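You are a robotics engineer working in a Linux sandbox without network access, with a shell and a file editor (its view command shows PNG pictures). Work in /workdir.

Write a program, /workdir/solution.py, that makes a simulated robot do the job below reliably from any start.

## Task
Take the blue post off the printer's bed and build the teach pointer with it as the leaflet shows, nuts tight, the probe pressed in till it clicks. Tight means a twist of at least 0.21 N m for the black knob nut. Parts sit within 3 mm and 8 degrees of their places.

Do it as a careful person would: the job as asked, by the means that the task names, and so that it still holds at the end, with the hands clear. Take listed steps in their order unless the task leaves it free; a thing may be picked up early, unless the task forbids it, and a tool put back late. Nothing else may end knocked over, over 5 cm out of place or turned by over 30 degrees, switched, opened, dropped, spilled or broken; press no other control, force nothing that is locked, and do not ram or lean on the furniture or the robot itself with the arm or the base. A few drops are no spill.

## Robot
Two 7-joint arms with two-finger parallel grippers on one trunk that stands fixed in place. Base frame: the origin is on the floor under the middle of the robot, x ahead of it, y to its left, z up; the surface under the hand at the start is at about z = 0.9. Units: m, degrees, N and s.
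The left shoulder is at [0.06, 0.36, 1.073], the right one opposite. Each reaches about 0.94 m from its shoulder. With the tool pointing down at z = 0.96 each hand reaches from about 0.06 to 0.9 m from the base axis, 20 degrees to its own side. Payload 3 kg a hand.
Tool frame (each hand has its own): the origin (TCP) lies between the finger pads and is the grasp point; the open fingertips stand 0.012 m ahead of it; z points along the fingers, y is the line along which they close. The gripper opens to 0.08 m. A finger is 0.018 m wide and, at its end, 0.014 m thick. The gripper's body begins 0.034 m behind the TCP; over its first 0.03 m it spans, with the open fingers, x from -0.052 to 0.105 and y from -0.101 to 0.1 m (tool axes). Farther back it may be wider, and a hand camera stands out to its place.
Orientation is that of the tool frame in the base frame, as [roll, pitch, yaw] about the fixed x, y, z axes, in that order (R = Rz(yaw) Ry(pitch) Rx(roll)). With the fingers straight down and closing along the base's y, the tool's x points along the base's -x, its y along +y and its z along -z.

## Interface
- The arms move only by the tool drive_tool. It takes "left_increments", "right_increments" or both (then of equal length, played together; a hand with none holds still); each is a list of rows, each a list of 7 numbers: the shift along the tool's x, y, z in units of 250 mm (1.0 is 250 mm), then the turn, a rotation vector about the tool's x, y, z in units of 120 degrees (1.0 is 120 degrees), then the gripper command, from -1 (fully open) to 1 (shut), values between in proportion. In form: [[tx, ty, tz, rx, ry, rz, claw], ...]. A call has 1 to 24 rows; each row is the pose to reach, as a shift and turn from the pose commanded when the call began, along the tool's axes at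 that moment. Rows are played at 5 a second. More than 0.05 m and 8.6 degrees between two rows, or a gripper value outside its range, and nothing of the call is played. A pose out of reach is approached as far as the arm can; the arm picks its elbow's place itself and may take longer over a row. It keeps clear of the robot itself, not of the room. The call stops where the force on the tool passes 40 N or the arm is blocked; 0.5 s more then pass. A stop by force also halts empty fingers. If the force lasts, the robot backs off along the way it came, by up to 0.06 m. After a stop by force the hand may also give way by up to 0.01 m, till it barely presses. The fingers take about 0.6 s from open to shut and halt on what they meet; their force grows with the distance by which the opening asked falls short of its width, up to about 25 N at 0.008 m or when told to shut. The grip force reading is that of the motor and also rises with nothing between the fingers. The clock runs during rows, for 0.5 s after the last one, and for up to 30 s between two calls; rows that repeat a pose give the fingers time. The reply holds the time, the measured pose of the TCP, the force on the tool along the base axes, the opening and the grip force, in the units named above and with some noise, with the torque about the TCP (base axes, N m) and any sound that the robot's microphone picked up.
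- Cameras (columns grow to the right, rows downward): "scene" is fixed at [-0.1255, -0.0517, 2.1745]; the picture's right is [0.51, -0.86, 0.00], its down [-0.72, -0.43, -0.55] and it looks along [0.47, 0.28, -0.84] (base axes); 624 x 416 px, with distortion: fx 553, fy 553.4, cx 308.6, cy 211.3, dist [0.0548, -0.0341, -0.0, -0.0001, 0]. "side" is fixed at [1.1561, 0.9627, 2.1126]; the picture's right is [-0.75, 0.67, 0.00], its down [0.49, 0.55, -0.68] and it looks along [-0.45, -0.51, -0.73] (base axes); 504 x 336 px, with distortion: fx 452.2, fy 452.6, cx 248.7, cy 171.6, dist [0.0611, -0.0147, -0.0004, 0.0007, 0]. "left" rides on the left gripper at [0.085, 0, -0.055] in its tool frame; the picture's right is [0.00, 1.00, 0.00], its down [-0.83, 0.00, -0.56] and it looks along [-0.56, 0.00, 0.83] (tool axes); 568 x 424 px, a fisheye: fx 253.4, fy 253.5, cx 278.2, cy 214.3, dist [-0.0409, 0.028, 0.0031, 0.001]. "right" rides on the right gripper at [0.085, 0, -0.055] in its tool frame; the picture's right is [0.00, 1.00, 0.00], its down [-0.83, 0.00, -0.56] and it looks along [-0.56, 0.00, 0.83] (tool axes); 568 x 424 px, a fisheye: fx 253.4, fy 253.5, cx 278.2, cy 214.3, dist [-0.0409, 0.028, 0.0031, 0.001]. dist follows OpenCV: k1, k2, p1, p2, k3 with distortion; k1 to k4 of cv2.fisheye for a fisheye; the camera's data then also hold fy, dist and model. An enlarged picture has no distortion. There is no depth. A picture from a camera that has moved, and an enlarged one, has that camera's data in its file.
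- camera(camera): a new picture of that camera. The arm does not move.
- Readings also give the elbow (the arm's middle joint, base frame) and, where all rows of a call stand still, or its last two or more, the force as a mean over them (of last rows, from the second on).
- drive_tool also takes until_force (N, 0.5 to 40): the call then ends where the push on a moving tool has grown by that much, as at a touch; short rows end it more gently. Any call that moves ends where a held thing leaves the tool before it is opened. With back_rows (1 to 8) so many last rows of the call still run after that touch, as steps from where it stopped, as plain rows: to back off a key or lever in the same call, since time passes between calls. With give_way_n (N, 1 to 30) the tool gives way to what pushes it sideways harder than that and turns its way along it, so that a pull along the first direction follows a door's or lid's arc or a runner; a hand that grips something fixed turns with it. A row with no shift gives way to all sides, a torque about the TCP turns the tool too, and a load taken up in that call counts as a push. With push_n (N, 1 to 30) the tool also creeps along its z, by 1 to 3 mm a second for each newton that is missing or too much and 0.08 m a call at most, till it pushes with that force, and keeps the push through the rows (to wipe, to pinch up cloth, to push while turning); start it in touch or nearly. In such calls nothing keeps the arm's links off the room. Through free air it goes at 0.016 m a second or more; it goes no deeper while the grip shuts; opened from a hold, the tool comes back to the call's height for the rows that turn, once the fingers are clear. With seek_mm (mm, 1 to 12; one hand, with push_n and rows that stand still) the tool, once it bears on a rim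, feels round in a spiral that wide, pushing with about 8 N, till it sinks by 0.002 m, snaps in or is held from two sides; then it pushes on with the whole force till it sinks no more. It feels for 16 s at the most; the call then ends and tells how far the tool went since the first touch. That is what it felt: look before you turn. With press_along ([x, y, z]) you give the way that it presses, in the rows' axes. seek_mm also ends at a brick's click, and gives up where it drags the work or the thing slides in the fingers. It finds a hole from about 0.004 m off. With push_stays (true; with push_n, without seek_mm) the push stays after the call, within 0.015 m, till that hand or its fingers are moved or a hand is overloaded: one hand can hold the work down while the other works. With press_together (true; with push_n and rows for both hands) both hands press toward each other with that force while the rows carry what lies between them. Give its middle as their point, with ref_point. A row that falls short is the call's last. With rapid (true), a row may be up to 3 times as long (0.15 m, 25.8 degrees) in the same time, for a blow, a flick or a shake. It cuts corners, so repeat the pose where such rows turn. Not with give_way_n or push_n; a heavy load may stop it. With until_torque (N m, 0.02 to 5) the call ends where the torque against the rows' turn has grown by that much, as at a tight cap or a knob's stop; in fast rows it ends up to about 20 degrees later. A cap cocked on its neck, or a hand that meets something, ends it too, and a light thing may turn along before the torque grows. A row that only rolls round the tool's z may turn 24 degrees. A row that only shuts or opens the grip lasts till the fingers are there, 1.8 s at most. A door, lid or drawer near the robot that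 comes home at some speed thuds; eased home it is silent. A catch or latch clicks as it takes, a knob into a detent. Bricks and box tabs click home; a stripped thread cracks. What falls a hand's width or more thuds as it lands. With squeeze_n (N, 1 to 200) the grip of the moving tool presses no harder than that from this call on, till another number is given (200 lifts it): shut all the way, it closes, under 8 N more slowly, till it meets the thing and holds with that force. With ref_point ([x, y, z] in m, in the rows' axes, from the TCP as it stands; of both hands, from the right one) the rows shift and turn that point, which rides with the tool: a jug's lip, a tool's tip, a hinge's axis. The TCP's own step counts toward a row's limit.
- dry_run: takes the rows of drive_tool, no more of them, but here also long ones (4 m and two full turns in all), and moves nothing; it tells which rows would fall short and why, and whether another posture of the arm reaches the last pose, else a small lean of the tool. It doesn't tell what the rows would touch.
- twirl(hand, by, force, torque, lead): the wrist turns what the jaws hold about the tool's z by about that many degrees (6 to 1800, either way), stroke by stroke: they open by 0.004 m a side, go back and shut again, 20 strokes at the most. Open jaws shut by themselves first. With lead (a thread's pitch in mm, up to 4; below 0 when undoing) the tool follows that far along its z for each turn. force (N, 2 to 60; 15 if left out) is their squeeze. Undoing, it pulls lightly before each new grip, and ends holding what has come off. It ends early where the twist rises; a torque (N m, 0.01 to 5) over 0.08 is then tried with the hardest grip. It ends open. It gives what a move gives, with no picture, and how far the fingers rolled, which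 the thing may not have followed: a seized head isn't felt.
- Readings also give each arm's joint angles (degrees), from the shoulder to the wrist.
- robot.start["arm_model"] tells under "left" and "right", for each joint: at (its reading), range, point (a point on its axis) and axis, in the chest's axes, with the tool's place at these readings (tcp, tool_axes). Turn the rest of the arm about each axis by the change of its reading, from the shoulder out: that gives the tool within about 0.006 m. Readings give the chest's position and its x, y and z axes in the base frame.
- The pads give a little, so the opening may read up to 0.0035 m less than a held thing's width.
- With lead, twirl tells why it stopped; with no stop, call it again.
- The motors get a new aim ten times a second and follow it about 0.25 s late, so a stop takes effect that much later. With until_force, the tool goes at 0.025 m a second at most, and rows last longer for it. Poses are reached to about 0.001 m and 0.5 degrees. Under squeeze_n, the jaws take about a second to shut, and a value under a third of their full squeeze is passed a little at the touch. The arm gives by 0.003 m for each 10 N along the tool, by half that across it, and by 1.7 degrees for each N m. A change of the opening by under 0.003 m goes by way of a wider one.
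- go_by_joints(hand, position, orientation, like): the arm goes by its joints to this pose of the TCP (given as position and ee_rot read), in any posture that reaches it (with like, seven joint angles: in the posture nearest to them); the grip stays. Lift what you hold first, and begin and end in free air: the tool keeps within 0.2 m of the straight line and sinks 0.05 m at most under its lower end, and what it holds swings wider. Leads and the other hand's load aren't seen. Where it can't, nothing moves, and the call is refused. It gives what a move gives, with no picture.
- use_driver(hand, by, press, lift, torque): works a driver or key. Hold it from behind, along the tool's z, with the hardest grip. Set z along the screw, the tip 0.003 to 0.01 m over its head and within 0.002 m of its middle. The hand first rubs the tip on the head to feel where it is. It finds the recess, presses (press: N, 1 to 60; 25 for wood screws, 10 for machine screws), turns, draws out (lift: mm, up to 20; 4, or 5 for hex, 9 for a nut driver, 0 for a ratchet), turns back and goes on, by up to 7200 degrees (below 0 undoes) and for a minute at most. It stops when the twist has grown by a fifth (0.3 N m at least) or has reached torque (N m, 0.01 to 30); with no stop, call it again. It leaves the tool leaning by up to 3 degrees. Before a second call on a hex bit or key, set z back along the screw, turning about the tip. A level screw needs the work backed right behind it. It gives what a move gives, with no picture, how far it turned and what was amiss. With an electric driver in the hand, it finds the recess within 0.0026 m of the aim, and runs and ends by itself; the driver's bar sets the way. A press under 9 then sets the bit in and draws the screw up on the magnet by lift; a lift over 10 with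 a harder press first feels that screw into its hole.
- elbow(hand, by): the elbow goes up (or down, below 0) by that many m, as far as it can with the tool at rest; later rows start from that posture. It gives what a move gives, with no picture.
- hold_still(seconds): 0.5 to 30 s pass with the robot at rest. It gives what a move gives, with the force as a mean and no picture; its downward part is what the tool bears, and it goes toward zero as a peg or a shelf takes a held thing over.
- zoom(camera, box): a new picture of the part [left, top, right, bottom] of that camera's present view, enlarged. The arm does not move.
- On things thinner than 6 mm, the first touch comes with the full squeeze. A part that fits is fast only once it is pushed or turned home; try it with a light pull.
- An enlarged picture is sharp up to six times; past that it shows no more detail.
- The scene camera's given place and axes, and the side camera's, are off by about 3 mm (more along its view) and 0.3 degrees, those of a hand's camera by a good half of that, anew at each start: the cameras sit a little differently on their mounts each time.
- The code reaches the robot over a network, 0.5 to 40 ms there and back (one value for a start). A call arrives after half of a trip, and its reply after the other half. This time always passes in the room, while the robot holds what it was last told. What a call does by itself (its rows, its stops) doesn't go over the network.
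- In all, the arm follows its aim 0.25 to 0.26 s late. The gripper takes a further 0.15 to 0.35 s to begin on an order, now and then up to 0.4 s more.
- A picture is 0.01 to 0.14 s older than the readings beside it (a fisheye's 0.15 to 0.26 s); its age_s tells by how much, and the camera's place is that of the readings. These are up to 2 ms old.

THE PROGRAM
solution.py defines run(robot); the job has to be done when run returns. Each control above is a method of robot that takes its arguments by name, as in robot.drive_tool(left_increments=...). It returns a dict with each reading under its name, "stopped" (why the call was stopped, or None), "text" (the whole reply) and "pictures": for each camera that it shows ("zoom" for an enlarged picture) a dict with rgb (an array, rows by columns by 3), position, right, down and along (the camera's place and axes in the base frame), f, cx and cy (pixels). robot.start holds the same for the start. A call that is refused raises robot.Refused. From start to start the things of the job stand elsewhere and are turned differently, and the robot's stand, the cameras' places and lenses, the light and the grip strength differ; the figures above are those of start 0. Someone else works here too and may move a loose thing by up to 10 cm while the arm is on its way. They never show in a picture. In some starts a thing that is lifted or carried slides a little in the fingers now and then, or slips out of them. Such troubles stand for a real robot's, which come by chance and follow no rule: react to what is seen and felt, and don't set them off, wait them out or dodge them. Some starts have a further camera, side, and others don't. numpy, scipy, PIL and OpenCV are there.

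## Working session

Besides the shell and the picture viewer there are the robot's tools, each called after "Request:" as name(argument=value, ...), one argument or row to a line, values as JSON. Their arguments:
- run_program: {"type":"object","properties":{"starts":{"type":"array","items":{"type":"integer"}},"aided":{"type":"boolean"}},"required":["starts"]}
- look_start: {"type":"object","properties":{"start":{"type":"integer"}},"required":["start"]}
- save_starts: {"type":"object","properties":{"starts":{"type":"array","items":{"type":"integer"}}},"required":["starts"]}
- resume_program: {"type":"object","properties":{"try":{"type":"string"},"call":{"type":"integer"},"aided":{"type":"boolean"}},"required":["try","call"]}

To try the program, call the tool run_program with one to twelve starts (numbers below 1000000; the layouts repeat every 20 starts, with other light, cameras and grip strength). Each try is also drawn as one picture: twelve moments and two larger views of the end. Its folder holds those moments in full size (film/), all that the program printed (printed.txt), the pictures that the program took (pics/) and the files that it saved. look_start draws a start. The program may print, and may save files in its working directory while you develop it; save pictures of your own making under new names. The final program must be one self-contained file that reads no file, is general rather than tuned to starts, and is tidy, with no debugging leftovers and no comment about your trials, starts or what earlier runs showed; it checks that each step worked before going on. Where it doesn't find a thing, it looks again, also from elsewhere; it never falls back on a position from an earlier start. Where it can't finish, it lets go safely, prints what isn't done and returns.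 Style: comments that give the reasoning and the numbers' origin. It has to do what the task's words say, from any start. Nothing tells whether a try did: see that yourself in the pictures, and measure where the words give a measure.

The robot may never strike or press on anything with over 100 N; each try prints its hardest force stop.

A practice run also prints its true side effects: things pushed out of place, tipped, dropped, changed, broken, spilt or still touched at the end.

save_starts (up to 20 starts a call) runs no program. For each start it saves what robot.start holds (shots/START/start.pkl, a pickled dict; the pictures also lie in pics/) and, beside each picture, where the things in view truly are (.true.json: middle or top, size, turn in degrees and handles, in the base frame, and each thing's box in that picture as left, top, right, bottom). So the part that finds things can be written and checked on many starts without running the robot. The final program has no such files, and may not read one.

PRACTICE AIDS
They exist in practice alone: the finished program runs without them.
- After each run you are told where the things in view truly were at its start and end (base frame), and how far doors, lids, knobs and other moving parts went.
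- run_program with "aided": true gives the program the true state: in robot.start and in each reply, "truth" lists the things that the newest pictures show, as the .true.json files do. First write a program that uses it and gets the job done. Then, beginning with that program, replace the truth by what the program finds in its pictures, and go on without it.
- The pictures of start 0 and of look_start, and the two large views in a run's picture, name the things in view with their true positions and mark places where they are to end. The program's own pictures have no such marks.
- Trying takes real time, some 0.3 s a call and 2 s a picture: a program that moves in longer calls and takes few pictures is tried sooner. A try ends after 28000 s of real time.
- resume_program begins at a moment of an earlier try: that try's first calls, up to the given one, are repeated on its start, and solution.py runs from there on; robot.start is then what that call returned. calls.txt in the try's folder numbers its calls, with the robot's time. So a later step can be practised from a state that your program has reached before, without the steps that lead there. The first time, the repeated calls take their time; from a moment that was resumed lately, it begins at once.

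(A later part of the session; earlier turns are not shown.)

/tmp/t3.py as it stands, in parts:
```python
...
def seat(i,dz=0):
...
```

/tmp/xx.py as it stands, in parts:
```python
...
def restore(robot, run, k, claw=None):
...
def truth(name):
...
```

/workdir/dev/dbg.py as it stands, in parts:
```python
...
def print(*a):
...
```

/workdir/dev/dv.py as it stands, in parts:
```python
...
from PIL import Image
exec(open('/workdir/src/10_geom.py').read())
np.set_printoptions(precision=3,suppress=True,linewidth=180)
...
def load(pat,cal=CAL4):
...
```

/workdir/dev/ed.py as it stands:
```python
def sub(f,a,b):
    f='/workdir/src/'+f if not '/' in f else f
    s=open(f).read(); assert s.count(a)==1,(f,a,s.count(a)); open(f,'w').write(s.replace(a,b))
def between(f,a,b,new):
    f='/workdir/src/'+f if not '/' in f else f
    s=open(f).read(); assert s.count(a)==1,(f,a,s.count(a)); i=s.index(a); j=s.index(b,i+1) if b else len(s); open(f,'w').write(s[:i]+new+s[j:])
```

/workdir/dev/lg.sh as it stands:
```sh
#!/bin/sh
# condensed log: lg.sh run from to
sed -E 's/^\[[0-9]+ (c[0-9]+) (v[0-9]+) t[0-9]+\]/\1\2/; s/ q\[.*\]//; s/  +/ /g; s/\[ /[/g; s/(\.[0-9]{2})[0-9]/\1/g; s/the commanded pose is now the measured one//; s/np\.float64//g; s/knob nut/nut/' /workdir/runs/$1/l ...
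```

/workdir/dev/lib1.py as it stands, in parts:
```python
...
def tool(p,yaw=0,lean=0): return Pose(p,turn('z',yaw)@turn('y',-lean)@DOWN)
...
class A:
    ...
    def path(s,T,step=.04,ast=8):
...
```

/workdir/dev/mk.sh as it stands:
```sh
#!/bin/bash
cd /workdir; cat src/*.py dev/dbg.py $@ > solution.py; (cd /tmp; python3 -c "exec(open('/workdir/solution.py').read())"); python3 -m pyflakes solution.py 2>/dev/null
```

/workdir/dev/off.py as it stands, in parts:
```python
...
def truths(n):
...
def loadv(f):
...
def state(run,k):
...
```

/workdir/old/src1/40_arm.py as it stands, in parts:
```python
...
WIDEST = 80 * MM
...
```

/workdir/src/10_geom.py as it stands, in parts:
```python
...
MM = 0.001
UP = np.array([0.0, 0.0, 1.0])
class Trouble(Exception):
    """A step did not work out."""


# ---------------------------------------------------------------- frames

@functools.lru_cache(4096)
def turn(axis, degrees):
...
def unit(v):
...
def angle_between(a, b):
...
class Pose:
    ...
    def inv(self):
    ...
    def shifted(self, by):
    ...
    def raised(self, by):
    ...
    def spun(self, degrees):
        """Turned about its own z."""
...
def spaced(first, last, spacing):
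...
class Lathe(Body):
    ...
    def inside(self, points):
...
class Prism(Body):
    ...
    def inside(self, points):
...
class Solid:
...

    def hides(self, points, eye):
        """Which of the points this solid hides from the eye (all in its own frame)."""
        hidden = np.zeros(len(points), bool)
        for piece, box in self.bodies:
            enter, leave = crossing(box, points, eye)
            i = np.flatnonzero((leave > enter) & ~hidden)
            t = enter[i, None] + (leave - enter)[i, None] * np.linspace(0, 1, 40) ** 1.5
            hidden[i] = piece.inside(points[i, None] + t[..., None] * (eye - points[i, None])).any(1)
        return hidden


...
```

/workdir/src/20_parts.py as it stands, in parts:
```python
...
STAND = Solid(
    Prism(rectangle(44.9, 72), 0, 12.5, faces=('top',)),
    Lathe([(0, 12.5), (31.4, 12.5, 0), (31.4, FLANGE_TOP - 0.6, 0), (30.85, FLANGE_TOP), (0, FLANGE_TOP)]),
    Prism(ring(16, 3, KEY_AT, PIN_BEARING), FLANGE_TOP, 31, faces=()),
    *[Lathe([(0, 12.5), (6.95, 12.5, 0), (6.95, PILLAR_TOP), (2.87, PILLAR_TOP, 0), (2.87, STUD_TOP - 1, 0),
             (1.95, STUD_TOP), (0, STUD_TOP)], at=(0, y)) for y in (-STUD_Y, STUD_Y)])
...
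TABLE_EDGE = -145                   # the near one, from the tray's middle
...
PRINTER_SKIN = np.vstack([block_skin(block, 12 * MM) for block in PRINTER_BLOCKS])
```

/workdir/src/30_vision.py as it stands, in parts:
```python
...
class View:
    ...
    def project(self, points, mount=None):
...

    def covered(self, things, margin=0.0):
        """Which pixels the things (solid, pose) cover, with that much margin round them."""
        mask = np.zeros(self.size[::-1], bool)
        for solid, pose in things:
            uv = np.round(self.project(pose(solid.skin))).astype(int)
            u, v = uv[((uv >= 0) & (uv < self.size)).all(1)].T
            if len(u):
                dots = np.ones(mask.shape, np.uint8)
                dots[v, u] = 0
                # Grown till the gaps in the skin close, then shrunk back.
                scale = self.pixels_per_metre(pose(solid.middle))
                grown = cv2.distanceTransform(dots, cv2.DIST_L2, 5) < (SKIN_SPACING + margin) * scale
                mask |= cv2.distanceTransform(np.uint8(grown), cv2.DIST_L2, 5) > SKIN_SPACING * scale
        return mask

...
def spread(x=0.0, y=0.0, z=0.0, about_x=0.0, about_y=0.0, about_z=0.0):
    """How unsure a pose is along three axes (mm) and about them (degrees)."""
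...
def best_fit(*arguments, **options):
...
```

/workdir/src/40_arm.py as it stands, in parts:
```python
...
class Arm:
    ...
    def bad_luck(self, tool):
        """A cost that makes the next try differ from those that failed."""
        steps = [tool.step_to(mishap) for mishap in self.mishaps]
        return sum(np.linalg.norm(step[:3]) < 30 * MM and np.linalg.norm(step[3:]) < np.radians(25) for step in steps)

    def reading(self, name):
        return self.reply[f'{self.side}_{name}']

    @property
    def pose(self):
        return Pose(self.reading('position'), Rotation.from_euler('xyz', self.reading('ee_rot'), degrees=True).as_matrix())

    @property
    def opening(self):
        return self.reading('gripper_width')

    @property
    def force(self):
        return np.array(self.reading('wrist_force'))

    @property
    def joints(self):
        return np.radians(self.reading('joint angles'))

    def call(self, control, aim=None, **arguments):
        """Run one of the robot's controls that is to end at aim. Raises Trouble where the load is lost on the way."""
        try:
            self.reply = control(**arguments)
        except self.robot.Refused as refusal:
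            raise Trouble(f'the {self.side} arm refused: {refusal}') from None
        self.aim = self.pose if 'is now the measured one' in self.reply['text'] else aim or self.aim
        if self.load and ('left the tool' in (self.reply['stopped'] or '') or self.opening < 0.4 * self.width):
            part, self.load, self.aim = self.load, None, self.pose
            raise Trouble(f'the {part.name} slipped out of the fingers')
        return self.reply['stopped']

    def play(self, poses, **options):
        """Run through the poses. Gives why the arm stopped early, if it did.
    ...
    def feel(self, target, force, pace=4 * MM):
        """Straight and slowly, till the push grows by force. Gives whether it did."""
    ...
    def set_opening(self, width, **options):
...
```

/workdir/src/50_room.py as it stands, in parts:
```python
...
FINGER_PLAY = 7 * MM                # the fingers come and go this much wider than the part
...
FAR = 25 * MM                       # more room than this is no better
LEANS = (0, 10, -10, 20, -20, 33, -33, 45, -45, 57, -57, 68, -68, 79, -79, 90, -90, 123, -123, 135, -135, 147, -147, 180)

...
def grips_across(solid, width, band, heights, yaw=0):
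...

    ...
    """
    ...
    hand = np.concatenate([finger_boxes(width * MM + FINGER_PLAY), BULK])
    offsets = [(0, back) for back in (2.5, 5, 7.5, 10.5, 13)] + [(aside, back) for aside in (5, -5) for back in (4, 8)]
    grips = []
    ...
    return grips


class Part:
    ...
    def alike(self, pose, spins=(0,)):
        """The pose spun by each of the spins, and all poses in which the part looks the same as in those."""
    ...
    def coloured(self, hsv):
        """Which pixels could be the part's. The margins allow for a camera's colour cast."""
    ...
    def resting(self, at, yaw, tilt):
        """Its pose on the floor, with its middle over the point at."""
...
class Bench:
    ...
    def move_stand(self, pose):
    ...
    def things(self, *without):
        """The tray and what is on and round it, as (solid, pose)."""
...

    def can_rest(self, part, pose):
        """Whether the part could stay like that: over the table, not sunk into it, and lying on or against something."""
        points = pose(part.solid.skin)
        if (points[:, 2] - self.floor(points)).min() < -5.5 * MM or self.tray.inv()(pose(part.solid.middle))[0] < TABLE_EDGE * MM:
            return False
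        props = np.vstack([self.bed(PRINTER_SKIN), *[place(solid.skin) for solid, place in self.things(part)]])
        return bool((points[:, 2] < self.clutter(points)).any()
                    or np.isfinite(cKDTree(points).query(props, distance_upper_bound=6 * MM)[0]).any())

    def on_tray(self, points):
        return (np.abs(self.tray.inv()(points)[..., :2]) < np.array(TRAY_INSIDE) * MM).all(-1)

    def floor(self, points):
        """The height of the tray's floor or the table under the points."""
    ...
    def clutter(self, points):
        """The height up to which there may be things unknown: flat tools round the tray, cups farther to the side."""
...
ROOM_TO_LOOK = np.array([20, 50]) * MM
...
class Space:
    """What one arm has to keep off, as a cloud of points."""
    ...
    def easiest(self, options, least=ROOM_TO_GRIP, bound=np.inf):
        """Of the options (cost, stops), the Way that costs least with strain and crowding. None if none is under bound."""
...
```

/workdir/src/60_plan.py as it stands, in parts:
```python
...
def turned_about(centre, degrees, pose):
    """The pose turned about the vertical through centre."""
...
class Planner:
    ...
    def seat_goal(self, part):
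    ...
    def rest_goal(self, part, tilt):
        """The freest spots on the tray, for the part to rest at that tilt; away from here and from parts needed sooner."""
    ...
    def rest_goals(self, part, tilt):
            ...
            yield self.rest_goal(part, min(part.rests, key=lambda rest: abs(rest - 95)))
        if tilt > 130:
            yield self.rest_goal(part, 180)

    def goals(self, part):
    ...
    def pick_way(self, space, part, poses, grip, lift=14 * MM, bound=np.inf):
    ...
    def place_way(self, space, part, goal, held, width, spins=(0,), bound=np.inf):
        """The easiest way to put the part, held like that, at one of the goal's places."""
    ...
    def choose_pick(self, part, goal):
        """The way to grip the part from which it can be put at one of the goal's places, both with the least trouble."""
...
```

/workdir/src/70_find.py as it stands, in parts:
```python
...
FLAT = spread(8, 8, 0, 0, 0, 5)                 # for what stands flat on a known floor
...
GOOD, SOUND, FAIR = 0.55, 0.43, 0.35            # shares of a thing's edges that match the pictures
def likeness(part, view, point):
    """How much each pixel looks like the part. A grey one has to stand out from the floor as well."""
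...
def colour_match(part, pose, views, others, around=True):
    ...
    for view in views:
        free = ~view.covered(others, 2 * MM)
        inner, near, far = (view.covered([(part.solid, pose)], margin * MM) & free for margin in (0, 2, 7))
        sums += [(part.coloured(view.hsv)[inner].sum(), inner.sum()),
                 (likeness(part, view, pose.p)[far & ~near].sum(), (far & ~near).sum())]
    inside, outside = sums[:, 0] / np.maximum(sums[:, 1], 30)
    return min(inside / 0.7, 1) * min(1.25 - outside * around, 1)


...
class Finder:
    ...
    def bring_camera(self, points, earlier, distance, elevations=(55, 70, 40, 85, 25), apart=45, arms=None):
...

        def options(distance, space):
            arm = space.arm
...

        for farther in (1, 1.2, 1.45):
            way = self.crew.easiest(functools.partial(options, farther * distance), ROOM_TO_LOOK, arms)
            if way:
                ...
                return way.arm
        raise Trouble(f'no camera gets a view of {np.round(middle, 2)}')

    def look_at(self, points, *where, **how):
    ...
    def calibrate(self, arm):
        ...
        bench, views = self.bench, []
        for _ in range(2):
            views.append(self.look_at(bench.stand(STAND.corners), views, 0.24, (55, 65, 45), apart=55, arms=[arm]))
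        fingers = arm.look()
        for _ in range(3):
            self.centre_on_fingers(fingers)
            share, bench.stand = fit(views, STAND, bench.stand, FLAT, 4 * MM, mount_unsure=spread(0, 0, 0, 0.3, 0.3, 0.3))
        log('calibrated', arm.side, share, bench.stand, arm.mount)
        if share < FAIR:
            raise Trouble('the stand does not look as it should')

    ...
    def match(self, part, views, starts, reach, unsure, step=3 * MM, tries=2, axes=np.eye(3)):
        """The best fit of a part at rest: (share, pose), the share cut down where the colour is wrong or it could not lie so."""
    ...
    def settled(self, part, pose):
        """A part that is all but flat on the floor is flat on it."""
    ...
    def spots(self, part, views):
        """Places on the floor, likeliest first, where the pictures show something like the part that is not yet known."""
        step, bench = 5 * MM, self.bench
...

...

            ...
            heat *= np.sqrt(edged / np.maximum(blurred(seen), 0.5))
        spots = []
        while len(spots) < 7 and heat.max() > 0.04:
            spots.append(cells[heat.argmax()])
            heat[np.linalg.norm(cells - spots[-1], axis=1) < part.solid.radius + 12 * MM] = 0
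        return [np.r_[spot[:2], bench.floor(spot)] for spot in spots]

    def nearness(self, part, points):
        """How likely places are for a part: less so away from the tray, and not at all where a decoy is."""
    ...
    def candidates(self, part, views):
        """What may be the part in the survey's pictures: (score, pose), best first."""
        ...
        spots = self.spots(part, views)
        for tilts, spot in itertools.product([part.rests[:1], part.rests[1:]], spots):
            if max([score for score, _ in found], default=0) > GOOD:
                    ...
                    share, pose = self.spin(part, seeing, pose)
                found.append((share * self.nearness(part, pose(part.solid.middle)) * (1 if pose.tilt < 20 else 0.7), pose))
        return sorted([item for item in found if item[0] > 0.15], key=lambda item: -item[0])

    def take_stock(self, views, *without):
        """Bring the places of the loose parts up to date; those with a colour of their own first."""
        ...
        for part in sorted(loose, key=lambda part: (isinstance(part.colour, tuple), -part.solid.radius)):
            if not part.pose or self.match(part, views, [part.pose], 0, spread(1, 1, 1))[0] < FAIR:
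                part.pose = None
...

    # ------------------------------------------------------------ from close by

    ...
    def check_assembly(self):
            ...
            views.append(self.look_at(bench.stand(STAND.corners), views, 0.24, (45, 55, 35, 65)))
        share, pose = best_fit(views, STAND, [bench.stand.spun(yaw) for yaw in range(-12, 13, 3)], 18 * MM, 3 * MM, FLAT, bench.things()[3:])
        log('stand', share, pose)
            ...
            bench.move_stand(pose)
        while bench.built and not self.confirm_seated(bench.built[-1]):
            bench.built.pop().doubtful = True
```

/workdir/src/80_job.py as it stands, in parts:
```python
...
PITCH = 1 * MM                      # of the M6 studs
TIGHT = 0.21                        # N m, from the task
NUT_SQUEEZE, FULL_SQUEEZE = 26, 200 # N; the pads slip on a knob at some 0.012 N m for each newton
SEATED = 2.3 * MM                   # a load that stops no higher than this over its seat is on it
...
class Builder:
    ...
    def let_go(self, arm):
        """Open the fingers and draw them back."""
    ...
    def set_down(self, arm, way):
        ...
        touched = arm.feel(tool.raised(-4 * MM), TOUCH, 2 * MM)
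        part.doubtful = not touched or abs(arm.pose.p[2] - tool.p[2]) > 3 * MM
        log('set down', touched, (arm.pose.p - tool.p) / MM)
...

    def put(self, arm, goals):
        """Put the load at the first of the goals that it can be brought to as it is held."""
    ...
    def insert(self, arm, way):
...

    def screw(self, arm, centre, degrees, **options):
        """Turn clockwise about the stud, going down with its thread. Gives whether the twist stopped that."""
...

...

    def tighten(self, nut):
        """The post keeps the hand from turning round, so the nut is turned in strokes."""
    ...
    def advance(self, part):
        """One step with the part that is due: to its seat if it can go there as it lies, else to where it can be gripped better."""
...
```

View /tmp/m.png

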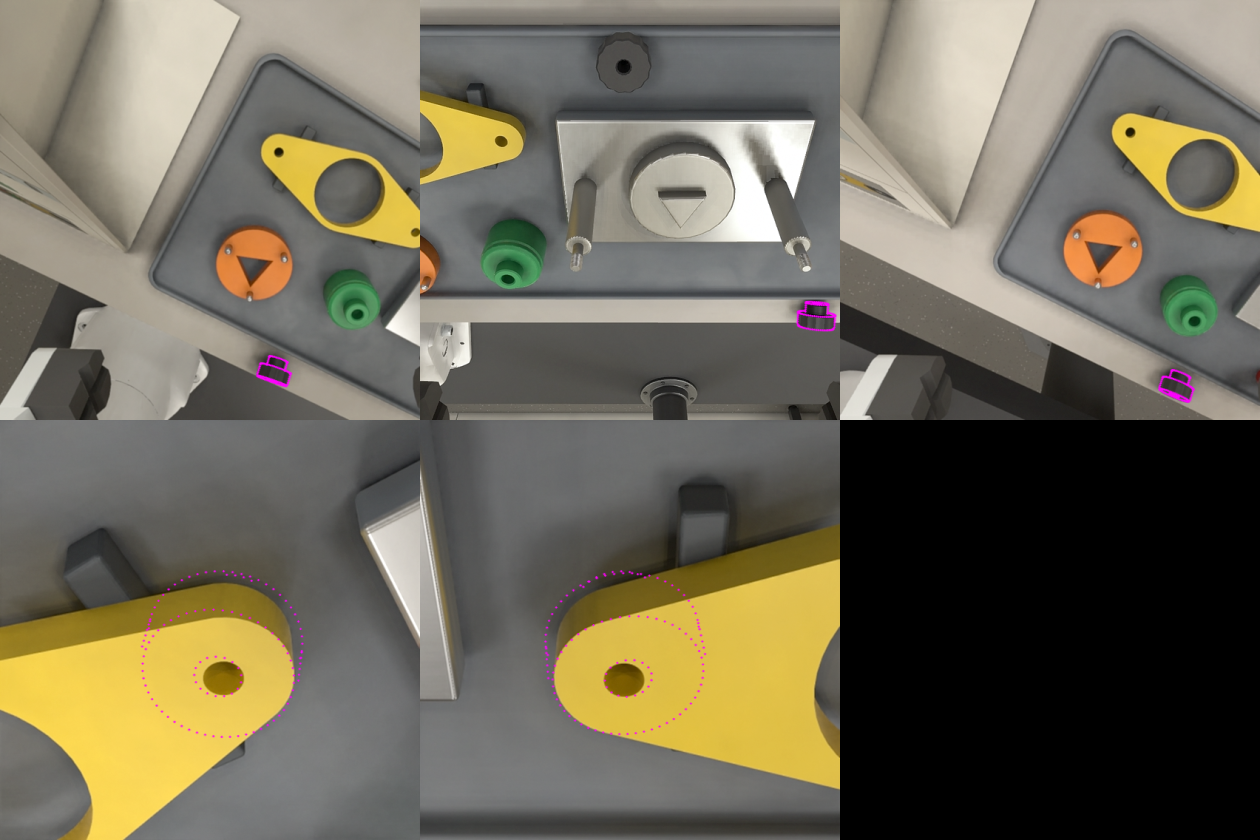

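```bash
cd /workdir; export OMP_NUM_THREADS=1; cat > /tmp/e.py <<'E'
import sys; sys.path.insert(0,'dev')
from ed import *
f='src/10_geom.py'
sub(f,'''    def hides(self, points, eye):''','''    def contains(self, points):
        return np.any([piece.inside(points) for piece, _ in self.bodies], 0)

    def hides(self, points, eye):''')
f='src/30_vision.py'
sub(f,'''    def covered(self, things, margin=0.0):
        """Which pixels the things (solid, pose) cover, with that much margin round them."""
        mask = np.zeros(self.size[::-1], bool)
        for solid, pose in things:
            uv = np.round(self.project(pose(solid.skin))).astype(int)
''','''    def covered(self, things, margin, within=np.inf):
        """Which pixels the things (solid, pose) cover, as far as they are within that distance, with a margin round them."""
        mask = np.zeros(self.size[::-1], bool)
        for solid, pose in things:
            skin = pose(solid.skin)
            uv = np.round(self.project(skin[np.linalg.norm(skin - self.eye, axis=1) < within])).astype(int)
''')
f='src/50_room.py'
between(f,'    def can_rest(','    def on_tray(','''    def can_rest(self, part, pose):
        """Whether the part could stay like that: over the table, not sunk into anything, and lying on or against something."""
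        points, others = pose(part.solid.skin), self.things(part)
        if ((points[:, 2] - self.floor(points)).min() < -5.5 * MM or self.tray.inv()(pose(part.solid.middle))[0] < TABLE_EDGE * MM
                or any(solid.contains(place.inv()(points)).mean() > 0.15 for solid, place in others)):
            return False
        props = np.vstack([self.bed(PRINTER_SKIN), *[place(solid.skin) for solid, place in others]])
        return bool((points[:, 2] < self.clutter(points)).any()
                    or np.isfinite(cKDTree(points).query(props, distance_upper_bound=6 * MM)[0]).any())

''')
sub(f,"LEANS = (0, 10, -10, 20, -20, 33, -33, 45, -45, 57, -57, 68, -68, 79, -79, 90, -90, 123, -123, 135, -135, 147, -147, 180)",
"LEANS = [0, *[side * lean for lean in (10, 20, 33, 45, 57, 68, 79, 90, 123, 135, 147, 160) for side in (1, -1)], 180]")
sub(f,"for back in (2.5, 5, 7.5, 10.5, 13)]","for back in (2.5, 5, 7.5, 10.8, 13)]")
f='src/70_find.py'
sub(f,'''        free = ~view.covered(others, 2 * MM)
        inner, near, far = (view.covered([(part.solid, pose)], margin * MM) & free for margin in (0, 2, 7))
        sums += [(part.coloured(view.hsv)[inner].sum(), inner.sum()),
                 (likeness(part, view, pose.p)[far & ~near].sum(), (far & ~near).sum())]
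''','''        inner, near, far = (view.covered([(part.solid, pose)], margin * MM) for margin in (0, 2, 7))
        inner &= ~view.covered(others, 2 * MM, np.linalg.norm(pose(part.solid.middle) - view.eye))
        band = far & ~near & ~view.covered(others, 2 * MM)
        sums += [(part.coloured(view.hsv)[inner].sum(), inner.sum()), (likeness(part, view, pose.p)[band].sum(), band.sum())]
''')
sub(f,'''        def options(distance, space):''','''        def options(distance, apart, space):''')
sub(f,'''        for farther in (1, 1.2, 1.45):
            way = self.crew.easiest(functools.partial(options, farther * distance), ROOM_TO_LOOK, arms)''','''        for least, farther in itertools.product((apart, apart / 3), (1, 1.2, 1.45)):
            way = self.crew.easiest(functools.partial(options, farther * distance, least), ROOM_TO_LOOK, arms)''')
sub(f,'''        """Places on the floor, likeliest first, where the pictures show something like the part that is not yet known."""''',
'''        """Places on the floor where the pictures show something like the part that is not yet known: (how much so, place)."""''')
sub(f,'''        spots = []
        while len(spots) < 7 and heat.max() > 0.04:
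            spots.append(cells[heat.argmax()])
            heat[np.linalg.norm(cells - spots[-1], axis=1) < part.solid.radius + 12 * MM] = 0
        return [np.r_[spot[:2], bench.floor(spot)] for spot in spots]
''','''        spots = []
        while len(spots) < 7 and heat.max() > 0.04:
            spot = cells[heat.argmax()]
            spots.append((heat.max(), np.r_[spot[:2], bench.floor(spot)]))
            heat[np.linalg.norm(cells - spot, axis=1) < part.solid.radius + 12 * MM] = 0
        return [(value / spots[0][0], spot) for value, spot in spots]
''')
sub(f,"for tilts, spot in itertools.product([part.rests[:1], part.rests[1:]], spots):","for tilts, (heat, spot) in itertools.product([part.rests[:1], part.rests[1:]], spots):")
sub(f,"found.append((share * self.nearness(part, pose(part.solid.middle)) * (1 if pose.tilt < 20 else 0.7), pose))",
"found.append((share * self.nearness(part, pose(part.solid.middle)) * heat ** 0.5 * (1 if pose.tilt < 20 else 0.85), pose))")
between(f,"            if not part.pose or self.match(part, views, [part.pose]","    # ------------------------------------------------------------ from close by",'''            known, part.pose = part.pose, None
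            if known and self.match(part, views, [known], 0, spread(1, 1, 1))[0] > FAIR:
                part.pose = known
                continue
            score, pose = (self.candidates(part, views) or [(0, None)])[0]
            # What was measured from close by is given up only for a clear find elsewhere.
            part.pose = known if known and not part.doubtful and score < GOOD else pose and self.settled(part, pose)
            part.doubtful = score < GOOD or pose.tilt > 4.5
            log('stock', part.name, score, part.pose)

''')
sub(f,'''        for _ in range(2):
            views.append(self.look_at(guess(part.solid.corners), views, 0.17 + part.solid.radius))
        part.pose = None
''','''        try:
            for _ in range(2):
                views.append(self.look_at(guess(part.solid.corners), views, 0.17 + part.solid.radius))
        except NoView:
            return False
        finally:
            part.pose = None
''')
sub(f,"raise Trouble(f'no camera gets","raise NoView(f'no camera gets")
between(f,"        share, pose = best_fit(views, STAND, [bench.stand.spun(yaw) for yaw in range(-12","        while bench.built and not",'''        for wide in (1, 3):
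            share, pose = best_fit(views, STAND, [bench.stand.spun(yaw) for yaw in range(-12 * wide, 12 * wide + 1, 3)],
                                   18 * MM * wide, 3 * MM, FLAT, bench.things()[3:], tries=2 * wide)
            log('stand', share, pose)
            if share > FAIR:
                bench.move_stand(pose)
                break
        else:
            raise Trouble('the stand is not to be made out')
''')
sub('src/10_geom.py','''    """A step did not work out."""
''','''    """A step did not work out."""


class NoView(Trouble):
    """No camera can be brought to see a place."""
''')
f='src/80_job.py'
sub(f,"NUT_SQUEEZE, FULL_SQUEEZE = 26, 200 # N; the pads slip on a knob at some 0.012 N m for each newton",
"LIGHT, FIRM, FULL = 5, 26, 200      # squeezes (N); the pads slip on a knob at some 0.012 N m for each newton")
s=open(f).read().replace('FULL_SQUEEZE','FULL'); open(f,'w').write(s)
between(f,"    def screw(self","    def tighten(self",'''    def screw(self, arm, centre, degrees, press=0.0, **options):
        """Turn clockwise about the stud, going down with its thread and by press. Gives whether the twist stopped that."""
        poses = [turned_about(centre, -a, arm.aim).raised(-press - PITCH * a / 360) for a in spaced(0, degrees, 8)[1:]]
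        return bool(arm.play(poses, **options))

    def start_nut(self, arm, stops):
        """Turn the nut, which is on the stud's tip, on to the thread. Gives whether it then holds against a light pull."""
        # The arm gives by 0.3 mm a newton, so 1.2 mm make a push of 4 N.
        self.screw(arm, (arm.pose * arm.held).p, angle_between(stops[1][0].R[:, 1], stops[2][0].R[:, 1]), 1.2 * MM, until_torque=0.15)
        log('nut turned', arm.force, arm.reply['stopped'])
        before = arm.pose
        held_back = arm.feel(before.raised(4.5 * MM), 3.5 + max(arm.force[2], 0), MM)
        log('pull', held_back, (arm.pose.p - before.p) / MM, arm.force)
        return held_back and arm.pose.p[2] - before.p[2] < 1.5 * MM

    def run_down(self, arm, nut, seat, tool, stroke):
        """Stroke after stroke, from the tool pose on. Gives whether the twist got to TIGHT in two strokes running.

        The stand is loose and turns at a side push of 4 N, as a firm grip gives that is 1 mm off the stud. So the
        nut is run down with a light grip, whose side push tells where the stud is, and only then gripped firmly;
        but not with all that a strong gripper has, which would turn the stand along.
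        """
        light, firm = int((nut.pose.p[2] - seat.p[2]) / PITCH * 360 / stroke) + 2, 0
        for squeeze in [LIGHT] * light + [FIRM] * (700 // int(stroke)):
            arm.set_opening(0, squeeze_n=squeeze)
            if abs(arm.opening - arm.width) > 4 * MM:
                break
            push = arm.side_push
            stopped = self.screw(arm, nut.pose.p, stroke, **({'until_torque': 1.05 * TIGHT} if squeeze == FIRM else {}))
            turned = angle_between(arm.aim.R[:, 1], tool.R[:, 1])
            log('stroke', stopped, squeeze, turned, arm.reading('torque'), arm.force, arm.opening / MM, arm.reading('grasp_force'), (nut.pose.p - seat.p) / MM)
            # 0.06 mm a newton is 0.4 of what the arm gives across the tool.
            shift = (squeeze == LIGHT) * 0.06 * MM * (push + arm.side_push) - UP * min(PITCH * turned / 360, nut.pose.p[2] - seat.p[2])
            firm = firm + 1 if stopped and squeeze == FIRM else 0
            if firm and turned < stroke - 8:
                self.screw(arm, nut.pose.p, min(30, stroke - turned))       # on till the pads slip, for a margin
                log('slip', arm.reading('torque'), arm.force)
            nut.pose, tool = nut.pose.shifted(shift), tool.shifted(shift)
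            if firm == 2:
                break
            arm.set_opening(arm.width + FINGER_PLAY, squeeze_n=FULL)
            arm.play(line(arm.aim, tool, 20 * MM, 18) + [tool], rapid=True)
        self.let_go(arm)
        return firm == 2

''')
sub('src/40_arm.py','''    @property
    def joints(self):''','''    @property
    def side_push(self):
        """The level part of the force along the line on which the fingers close."""
        line = unit(self.aim.R[:, 1] * [1, 1, 0])
        return line * (line @ self.force)

    @property
    def joints(self):''')
E
python /tmp/e.py; cat > /tmp/a.py <<'E'
exec(open('/workdir/dev/off.py').read())
names={'pin adapter':'pin adapter','yoke':'clamp yoke','knob nut':'black knob nut','collar':'grip collar','cap':'nose cap','probe':'steel probe','guard':'tip guard'}
for n in map(int,sys.argv[1:]):
    run=f'035_start{n}'; t0=time.time()
    _,C,B=state(run,16); T=truths(n)
    for p in B.parts: p.pose=None
    views=[loadv(f'/workdir/runs/{run}/v{i:03d}.pkl') for i in range(8,16)]
    out=[]
    def log(_,name,score,pose):
        if not pose: out.append(f'{name[:6]} NONE'); return
        s=[p.solid for p in B.parts if p.name==name][0]
        tr=[t for w in range(8,16) for t in pickle.load(open(f'/workdir/runs/{run}/v{w:03d}.pkl','rb'))['truth'] if t['name']==names[name]] or T[names[name]]
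        e,t=min(((np.linalg.norm(pose(s.middle)-t['centre'])/MM,t) for t in tr),key=lambda x:x[0])
        out.append(f"{name[-6:]} {score:.2f}"+(f' ERR{e:.0f}' if e>4 else '')+(f" t{pose.tilt:.0f}/{t['tilt']}" if max(pose.tilt,t['tilt'])>5 else ''))
    Finder(C).take_stock(views,B.parts[1]); print(n,' | '.join(out),'%.0fs'%(time.time()-t0),flush=True)
E
(python /tmp/a.py 0 2 3 4 6 7 > /tmp/o1 2>&1 & python /tmp/a.py 8 9 11 12 15 19 > /tmp/o2 2>&1; wait); cat /tmp/o1 /tmp/o2
```

```text
0 yoke 0.85 | dapter 0.65 | cap 0.64 | guard 0.62 | collar 0.60 | probe 0.62 | ob nut 0.48 | ob nut 0.33 t50/49 25s
2 yoke 0.90 | dapter 0.78 | cap 0.64 | guard 0.74 | collar 0.56 | probe 0.57 | ob nut 0.77 | ob nut 0.79 11s
3 yoke 0.71 | dapter 0.55 | cap 0.55 | guard 0.90 | collar 0.46 | probe 0.66 | ob nut 0.33 | ob nut 0.31 t50/51 38s
4 yoke 0.41 ERR9 | dapter 0.69 | cap 0.63 t5/0 | guard 0.54 | collar 0.34 | probe 0.36 | ob nut 0.57 | ob nut 0.42 t0/12 52s
6 yoke 0.74 | dapter 0.78 | cap 0.55 | guard 0.55 | collar 0.52 | probe 0.41 | ob nut 0.62 | ob nut 0.31 38s
7 yoke 0.79 | dapter 0.71 | cap 0.59 | guard 0.68 | collar 0.59 | probe 0.63 | ob nut 0.46 | ob nut 0.43 25s
8 yoke 0.65 ERR5 | dapter 0.72 | cap 0.70 | guard 0.66 | collar 0.57 | probe 0.26 | ob nut 0.70 | ob nut 0.65 21s
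9 yoke 0.93 | dapter 0.69 | cap 0.66 | guard 0.65 | collar 0.53 | probe 0.64 | ob nut 0.61 | ob nut 0.53 t0/9 25s
11 yoke 0.72 | dapter 0.82 | cap 0.78 | guard 0.80 | collar 0.63 | probe 0.53 | ob nut 0.66 | ob nut 0.67 16s
12 yoke 0.75 | dapter 0.59 | cap 0.61 | guard 0.84 | collar 0.48 | probe 0.56 | ob nut 0.46 | ob nut 0.26 t50/49 30s
15 yoke 0.80 | dapter 0.68 | cap 0.70 | guard 0.86 ERR6 | collar 0.61 | probe 0.61 | ob nut 0.63 | ob nut 0.42 20s
19 yoke 0.84 | dapter 0.72 | cap 0.69 | guard 0.62 | collar 0.53 | probe 0.45 | ob nut 0.58 | ob nut 0.27 t48/49 42s
```

```bash
cd /workdir; export OMP_NUM_THREADS=1; cat > /tmp/e.py <<'E'
import sys; sys.path.insert(0,'dev')
from ed import *
f='src/80_job.py'
sub(f,'''        # The arm gives by 0.3 mm a newton, so 1.2 mm make a push of 4 N.
        self.screw(arm, (arm.pose * arm.held).p, angle_between(stops[1][0].R[:, 1], stops[2][0].R[:, 1]), 1.2 * MM, until_torque=0.15)
        log('nut turned', arm.force, arm.reply['stopped'])
        before = arm.pose
        held_back = arm.feel(before.raised(4.5 * MM), 3.5 + max(arm.force[2], 0), MM)
''','''        press = 1.2 * MM                # 4 N, as the arm gives by 0.3 mm a newton
        self.screw(arm, (arm.pose * arm.held).p, angle_between(stops[1][0].R[:, 1], stops[2][0].R[:, 1]), press, until_torque=0.15)
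        log('nut turned', arm.force, arm.reply['stopped'])
        arm.play([arm.aim.raised(press)])
        before = arm.pose
        held_back = arm.feel(arm.aim.raised(4 * MM), 3.5, MM)
''')
E
python /tmp/e.py
for s in 11 0 7 6; do echo == $s; sh dev/lg.sh 035_start$s | grep -v "^c[0-9]*v[0-9]* seat \|stock\|stand \|bench\|calibrated\|tray" | grep -B4 -A2 "did not come up\|met something\|no room for the hand at the blue\|did not get to\|refused" | cut -c1-175 | head -32; done
```

```text
== 11
c113v29 seated pin adapter 0.78 (-0.3 -0.2 25.2 y-0.3 t0.6)
c113v29 pick blue post True l c0.3 (-55 -204 118) yaw-135 lean0
c121v30 hover blue post 0.74 (-54.9 -203.4 0.0 y-134.2 t0.0) [-0.21 0.64 0. ]
c128v31 in hand blue post 0.78 (-55.0 -203.9 3.0 y-136.4 t0.1) [0.14 -0.41 -10.27 0.05 -0.1 -2.13]
c130v31 PRINT Trouble: the blue post did not come up with the fingers
c139v34 seated pin adapter 0.82 (-0.1 -0.7 25.7 y-0.5 t0.6)
c146v36 measured blue post 0.74 (-54.3 -203.7 -0.1 y-137.1 t0.4)
== 0
c100v33 in hand blue post 0.55 (-55.1 -174.3 24.8 y-30.8 t0.2) [0.06 -0.51 0.05 -0.16 -0.03 -0.95]
c102v33 set down True [0.2 0.65 0.18]
c104v33 pick pin adapter True r c1.9 (-49 190 16) yaw140 lean10
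c111v34 hover pin adapter 0.77 (-49.9 189.7 0.0 y19.9 t0.0) [0.25 -1.07 0. ]
c114v34 PRINT Trouble: the fingers met something on the way in
c122v36 measured pin adapter 0.72 (-50.7 190.2 -1.0 y20.0 t0.1)
c122v36 pick pin adapter True r c1.5 (-53 178 25) yaw81 lean0
--
c168v45 in hand blue post 0.81 (-54.1 -176.7 13.8 y-28.3 t0.1) [-0.1 -0.18 0.3 -0. -0.13 -0.24]
c168v45 put blue post True r c0.2 (0 -0 156) yaw120 lean10
c169v45 PRINT Trouble: the blue post slipped out of the fingers
c170v45 ! go_by_joints stopped (right hand): the held thing left the tool;  [] None
c170v45 PRINT Trouble: the right arm did not get to [0.36 0.05 1.11]: stopped (right hand): the held thing left the tool; 
c173v46 seated blue post 0.00 (-0.7 -0.1 38.1 y0.0 t0.4)
c177v47 seated blue post 0.00 (0.7 0.6 38.3 y0.1 t0.5)
== 7
c49v18 bed 0.81 (354.2 8.1 -4.0 y0.3 t0.0) 0.74 (347.2 6.8 84.9 y0.0 t0.0)
c52v19 bed 0.71 (354.3 8.3 -4.0 y0.1 t0.0) 0.73 (346.6 6.9 85.1 y0.0 t0.0)
c52v19 pick blue post False l c3.8 (341 7 186) yaw0 lean45
c63v20 hover blue post 0.74 (345.9 6.5 84.6 y-0.8 t0.8) [-0.94 -0.5 -0.54]
c63v20 PRINT Trouble: there is no room for the hand at the blue post
c63v20 pick blue post False r c4.1 (345 6 201) yaw-1 lean56
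c76v21 hover blue post 0.78 (345.6 6.1 84.6 y-0.4 t1.0) [-0.27 -0.34 -0.04]
== 6
c177v41 put yoke True l c2.0 (-0 66 75) yaw-89 lean8
c179v41 ! go_by_joints stopped (left hand): the held thing left the tool;  [] None
c179v41 PRINT Trouble: the yoke slipped out of the fingers
c180v41 ! go_by_joints stopped (left hand): the held thing left the tool;  [] None
c180v41 PRINT Trouble: the left arm did not get to [0.52 0.03 1.1 ]: stopped (left hand): the held thing left the tool; 
c183v42 seated yoke 0.00 (-0.0 0.0 68.0 y0.7 t0.2)
c186v43 seated yoke 0.00 (-0.0 -0.1 67.9 y0.8 t0.2)
```

```bash
cd /workdir; export OMP_NUM_THREADS=1; cat > /tmp/e.py <<'E'
import sys; sys.path.insert(0,'dev')
from ed import *
sub('src/40_arm.py','''            part, self.load, self.aim = self.load, None, self.pose
''','''            part, self.load, self.aim = self.load, None, self.pose
            self.set_opening(min(self.width + FINGER_PLAY, WIDEST))
''')
E
python /tmp/e.py; cat > /tmp/a.py <<'E'
exec(open('/workdir/dev/off.py').read())
v,C,B=state('035_start3',90); B.built=B.parts[:3]
P=Planner(B,C.arms)
k=int(sys.argv[1]); nut=B.parts[k]
def fw(w):
    t=w.stops[1][0]; return '%s c%.1f lean%.0f'%(w.arm.side[0],w.cost,-np.degrees(np.arctan2(t.R[2,0],-t.R[2,2])))
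for x,y in [(-56,-160),(-36,182),(30,110),(-70,20),(120,-50),(-127,-60)]:
    at=B.stand(np.array([x,y,0])*MM); at[2]=B.floor(at)
    nut.pose=nut.resting(at,0,180); out=[]
    for tilt in map(int,sys.argv[2:]):
        t0=time.time(); w=P.choose_pick(nut,P.rest_goal(nut,tilt)); out.append((tilt,w and fw(w),round(time.time()-t0)))
    print(nut.name,x,y,out,flush=True)
E
python /tmp/a.py 3 90 108
```

```text
knob nut -56 -160 [(90, None, 6), (108, None, 6)]
knob nut -36 182 [(90, None, 5), (108, 'l c6.7 lean20', 3)]
knob nut 30 110 [(90, None, 5), (108, 'l c8.0 lean20', 3)]
knob nut -70 20 [(90, None, 3), (108, None, 4)]
knob nut 120 -50 [(90, None, 4), (108, None, 4)]
knob nut -127 -60 [(90, None, 5), (108, None, 5)]
```

```bash
cd /workdir; export OMP_NUM_THREADS=1; sed -i 's/for aside in (5, -5) for back in (4, 8)\]/for aside in (5, -5) for back in (4, 8, 10.5)]/' src/50_room.py; python /tmp/a.py 3 90 105 & python /tmp/a.py 0 90 > /tmp/o2; wait; cat /tmp/o2
```

```text
knob nut -56 -160 [(90, None, 8), (105, None, 9)]
knob nut -36 182 [(90, None, 7), (105, None, 8)]
knob nut 30 110 [(90, None, 7), (105, None, 7)]
knob nut -70 20 [(90, None, 4), (105, None, 5)]
knob nut 120 -50 [(90, None, 5), (105, None, 5)]
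knob nut -127 -60 [(90, None, 8), (105, None, 8)]
pin adapter -56 -160 [(90, 'l c7.3 lean33', 7)]
pin adapter -36 182 [(90, None, 21)]
pin adapter 30 110 [(90, None, 15)]
pin adapter -70 20 [(90, None, 8)]
pin adapter 120 -50 [(90, None, 11)]
pin adapter -127 -60 [(90, None, 24)]
```

```bash
cd /workdir; export OMP_NUM_THREADS=1; cat > /tmp/b.py <<'E'
exec(open('/workdir/dev/off.py').read())
v,C,B=state('035_start3',90); B.built=B.parts[:3]
P=Planner(B,C.arms)
nut=B.parts[int(sys.argv[1])]
at=B.stand(np.array([-36,182,0])*MM); at[2]=B.floor(at); nut.pose=nut.resting(at,0,180)
sp=[Space(B,a,nut) for a in C.arms]
G={t:P.rest_goal(nut,t) for t in (90,105)}
for g in nut.grips:
    lean=np.degrees(np.arctan2(g.tool.R[2,0],-g.tool.R[2,2]))
    if abs(lean)<120: continue
    pk=[P.pick_way(s,nut,nut.alike(nut.pose,nut.spins),g) for s in sp]
    if not any(pk): continue
    pl={t:[bool(P.place_way(s,nut,G[t],g.tool.inv(),g.width,nut.spins)) for s in sp] for t in G}
    print(round(lean),(g.tool.inv().p/MM).round(),round(g.cost,1),[w and round(w.cost,1) for w in pk],pl,flush=True)
E
python /tmp/b.py 3
```

```text
-180 [ 0.  0. -6.] 0.9 [None, np.float64(1.1)] {90: [False, False], 105: [False, False]}
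-160 [ 5.  0. -2.] 1.4 [np.float64(2.2), np.float64(1.1)] {90: [False, False], 105: [False, False]}
160 [-5.  0. -2.] 1.4 [np.float64(2.2), np.float64(1.3)] {90: [False, False], 105: [False, False]}
-180 [ 0.  0. -3.] 1.4 [None, np.float64(0.5)] {90: [False, False], 105: [False, False]}
-180 [-5.  0. -6.] 1.5 [None, np.float64(0.9)] {90: [False, False], 105: [False, False]}
-135 [5. 0. 1.] 1.7 [np.float64(3.6), np.float64(3.5)] {90: [False, False], 105: [False, False]}
-147 [ 2.  0. -1.] 1.8 [np.float64(1.8), np.float64(1.3)] {90: [False, False], 105: [False, False]}
-160 [-0.  0. -2.] 1.8 [np.float64(1.8), np.float64(0.7)] {90: [False, False], 105: [False, False]}
-180 [-5.  0. -3.] 1.8 [None, np.float64(0.6)] {90: [False, False], 105: [False, False]}
-180 [ 5.  0. -5.] 1.5 [None, np.float64(0.8)] {90: [False, False], 105: [False, False]}
160 [ 0.  0. -2.] 1.8 [np.float64(1.9), np.float64(0.9)] {90: [False, False], 105: [False, False]}
-180 [ 5.  0. -3.] 1.8 [None, np.float64(0.5)] {90: [False, False], 105: [False, False]}
-180 [ 0.  0. -6.] 1.2 [None, np.float64(0.9)] {90: [False, False], 105: [False, False]}
-180 [ 0.  0. -3.] 1.5 [None, np.float64(0.6)] {90: [False, False], 105: [False, False]}
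-180 [-5.  0. -6.] 1.7 [None, np.float64(1.1)] {90: [False, False], 105: [False, False]}
-180 [ 5.  0. -6.] 1.7 [None, np.float64(1.1)] {90: [False, False], 105: [False, False]}
```

```bash
cd /workdir; export OMP_NUM_THREADS=1; sed -i 's/for aside in (5, -5) for back in (4, 8, 10.5)\]/for aside in (5, -5) for back in (4, 8)]/' src/50_room.py; cat > /tmp/e.py <<'E'
import sys; sys.path.insert(0,'dev')
from ed import *
sub('src/60_plan.py','''        if tilt > 130:
            yield self.rest_goal(part, 180)''','''        if tilt > 130:
            # Close to the floor the hand swings through 75 degrees in all. From 110 a low part topples on to its side.
            yield from (self.rest_goal(part, rest) for rest in (110, 180))''')
sub('src/80_job.py',"part.doubtful = not touched or abs(arm.pose.p[2] - tool.p[2]) > 3 * MM","part.doubtful = not touched or abs(arm.pose.p[2] - tool.p[2]) > 3 * MM or (tool * arm.held).tilt > 30")
E
python /tmp/e.py; cat > /tmp/a.py <<'E'
exec(open('/workdir/dev/off.py').read())
v,C,B=state('035_start3',90); B.built=B.parts[:3]
P=Planner(B,C.arms)
k=int(sys.argv[1]); nut=B.parts[k]; tilt=int(sys.argv[2])
def fw(w):
    t=w.stops[1][0]; return '%s c%.1f lean%.0f'%(w.arm.side[0],w.cost,-np.degrees(np.arctan2(t.R[2,0],-t.R[2,2])))
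rng=np.random.default_rng(0)
for x,y in [(-56,-160),(-36,182),(30,110),(-70,20),(120,-50),(-127,-60),(-20,130),(-50,-100)]:
    at=B.stand(np.array([x,y,0])*MM); at[2]=B.floor(at); yaw=rng.integers(360)
    nut.pose=nut.resting(at,yaw,tilt); out=[]; t0=time.time()
    for g in P.goals(nut):
        w=P.choose_pick(nut,g)
        if w: out=['seat' if g.is_seat else round(g.places[0][1].tilt),fw(w)]; break
    print(nut.name,tilt,x,y,yaw,out,round(time.time()-t0),flush=True)
E
python /tmp/a.py 3 180 > /tmp/o1 & python /tmp/a.py 3 90 > /tmp/o2; wait; cat /tmp/o1 /tmp/o2
```

```text
knob nut 180 -56 -160 306 [180, 'r c1.6 lean-0'] 14
knob nut 180 -36 182 229 [110, 'l c4.8 lean20'] 9
knob nut 180 30 110 184 [180, 'l c3.1 lean-0'] 10
knob nut 180 -70 20 97 [110, 'r c5.9 lean20'] 8
knob nut 180 120 -50 110 [180, 'l c2.0 lean-20'] 12
knob nut 180 -127 -60 14 [180, 'l c1.6 lean-0'] 13
knob nut 180 -20 130 27 [] 11
knob nut 180 -50 -100 5 [180, 'r c2.5 lean-0'] 12
knob nut 90 -56 -160 306 ['seat', 'l c5.8 lean11'] 4
knob nut 90 -36 182 229 ['seat', 'r c8.8 lean22'] 1
knob nut 90 30 110 184 [90, 'l c2.6 lean-33'] 4
knob nut 90 -70 20 97 [] 5
knob nut 90 120 -50 110 [] 5
knob nut 90 -127 -60 14 [90, 'r c2.4 lean0'] 8
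knob nut 90 -20 130 27 ['seat', 'l c6.2 lean22'] 2
knob nut 90 -50 -100 5 ['seat', 'l c8.8 lean-0'] 2
```

```bash
cd /workdir; cat > /tmp/x.py <<'E'
@guarded
def run(robot):
    b, arm = restore(robot, '035_start12', 41)
    B = b.bench; B.built = B.parts[:3]; nut = arm.load
    b.put(arm, [b.planner.seat_goal(nut)])
    b.advance(nut)
    log(nut.tight, truth('stand'))
E
cat dev/res.py /tmp/x.py > /tmp/xx.py; sh dev/mk.sh /tmp/xx.py
```

```text
(no output)
```

Request:
resume_program(
  try="035_start12",
  call=199,
  aided=true,
)

```text
start 12: the program ran to its end; ended at 605 s after 136 calls; force stops 0; side effects: none; picture: runs/038_start12/film.png
truly, at the start (base frame, m): blue printed part middle [0.688, 0.087, 1.058], turned -76.0 degrees; pin adapter middle [0.28, 0.229, 0.915], turned 92.0 degrees; clamp yoke middle [0.385, 0.19, 0.919], turned -90.0 degrees; grip collar middle [0.299, -0.316, 0.926], turned -152.0 degrees; nose cap middle [0.295, 0.14, 0.923], turned -90.0 degrees; tip guard middle [0.422, -0.213, 0.927], turned -116.0 degrees; black knob nut middle [0.426, 0.064, 0.913], turned -11.0 degrees; black knob nut middle [0.222, -0.087, 0.911], turned 111.0 degrees; steel probe middle [0.38, -0.175, 0.93], turned -90.0 degrees; print key middle [0.604, -0.207, 1.061], slid to -0.0 (shut 0.0, open 0.003); stop key middle [0.604, -0.243, 1.061], slid to -0.0 (shut 0.0, open 0.003); heat key middle [0.604, -0.207, 1.03], slid to -0.0 (shut 0.0, open 0.003); feed key middle [0.604, -0.243, 1.03], slid to -0.0 (shut 0.0, open 0.003); bed key middle [0.604, -0.207, 0.999], slid to -0.0 (shut 0.0, open 0.003); home key middle [0.604, -0.243, 0.999], slid to -0.0 (shut 0.0, open 0.003); head cable chain middle [0.71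, 0.109, 1.22], slid to 0.0 (shut 0.0, open 0.055)
truly, at the end (base frame, m): blue printed part middle [0.348, 0.032, 1.011], turned 150.0 degrees; pin adapter middle [0.348, 0.032, 0.941], turned -90.0 degrees; clamp yoke middle [0.348, 0.032, 0.977], turned 90.0 degrees; grip collar middle [0.299, -0.316, 0.926], turned -152.0 degrees; nose cap middle [0.295, 0.14, 0.923], turned -90.0 degrees; tip guard middle [0.422, -0.213, 0.927], turned -116.0 degrees; black knob nut middle [0.348, 0.09, 0.992], turned 19.0 degrees; black knob nut middle [0.222, -0.087, 0.911], turned 111.0 degrees; steel probe middle [0.38, -0.175, 0.93], turned -90.0 degrees; flange stand middle [0.348, 0.032, 0.946], turned -90.0 degrees; pointer kit tray middle [0.34, 0.03, 0.907], turned -90.0 degrees; hex key middle [0.5, 0.14, 0.902], turned -78.0 degrees; pliers middle [0.523, -0.09, 0.908], turned 82.0 degrees; pointer leaflet middle [0.347, 0.576, 1.033], turned -90.0 degrees; printed test cube middle [0.535, 0.31, 0.91], turned 21.0 degrees; print bed middle [0.695, 0.035, 0.98], slid to 0.17 (shut 0.0, open 0.17)
truly, parts that move: print key slides from 0 (shut) to 3 (open) mm: -0 at the start, -0 to -0 on the way, -0 at the end; stop key slides from 0 (shut) to 3 (open) mm: -0 at the start, -0 to -0 on the way, -0 at the end; heat key slides from 0 (shut) to 3 (open) mm: -0 at the start, -0 to -0 on the way, -0 at the end; feed key slides from 0 (shut) to 3 (open) mm: -0 at the start, -0 to -0 on the way, -0 at the end; bed key slides from 0 (shut) to 3 (open) mm: -0 at the start, -0 to -0 on the way, -0 at the end; home key slides from 0 (shut) to 3 (open) mm: -0 at the start, -0 to -0 on the way, -0 at the end; head cable chain slides from 0 (shut) to 55 (open) mm: 0 at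 the start, 0 to 0 on the way, 0 at the end; print bed slides from 0 (shut) to 170 (open) mm: 170 at the start, 170 to 170 on the way, 170 at the end
```

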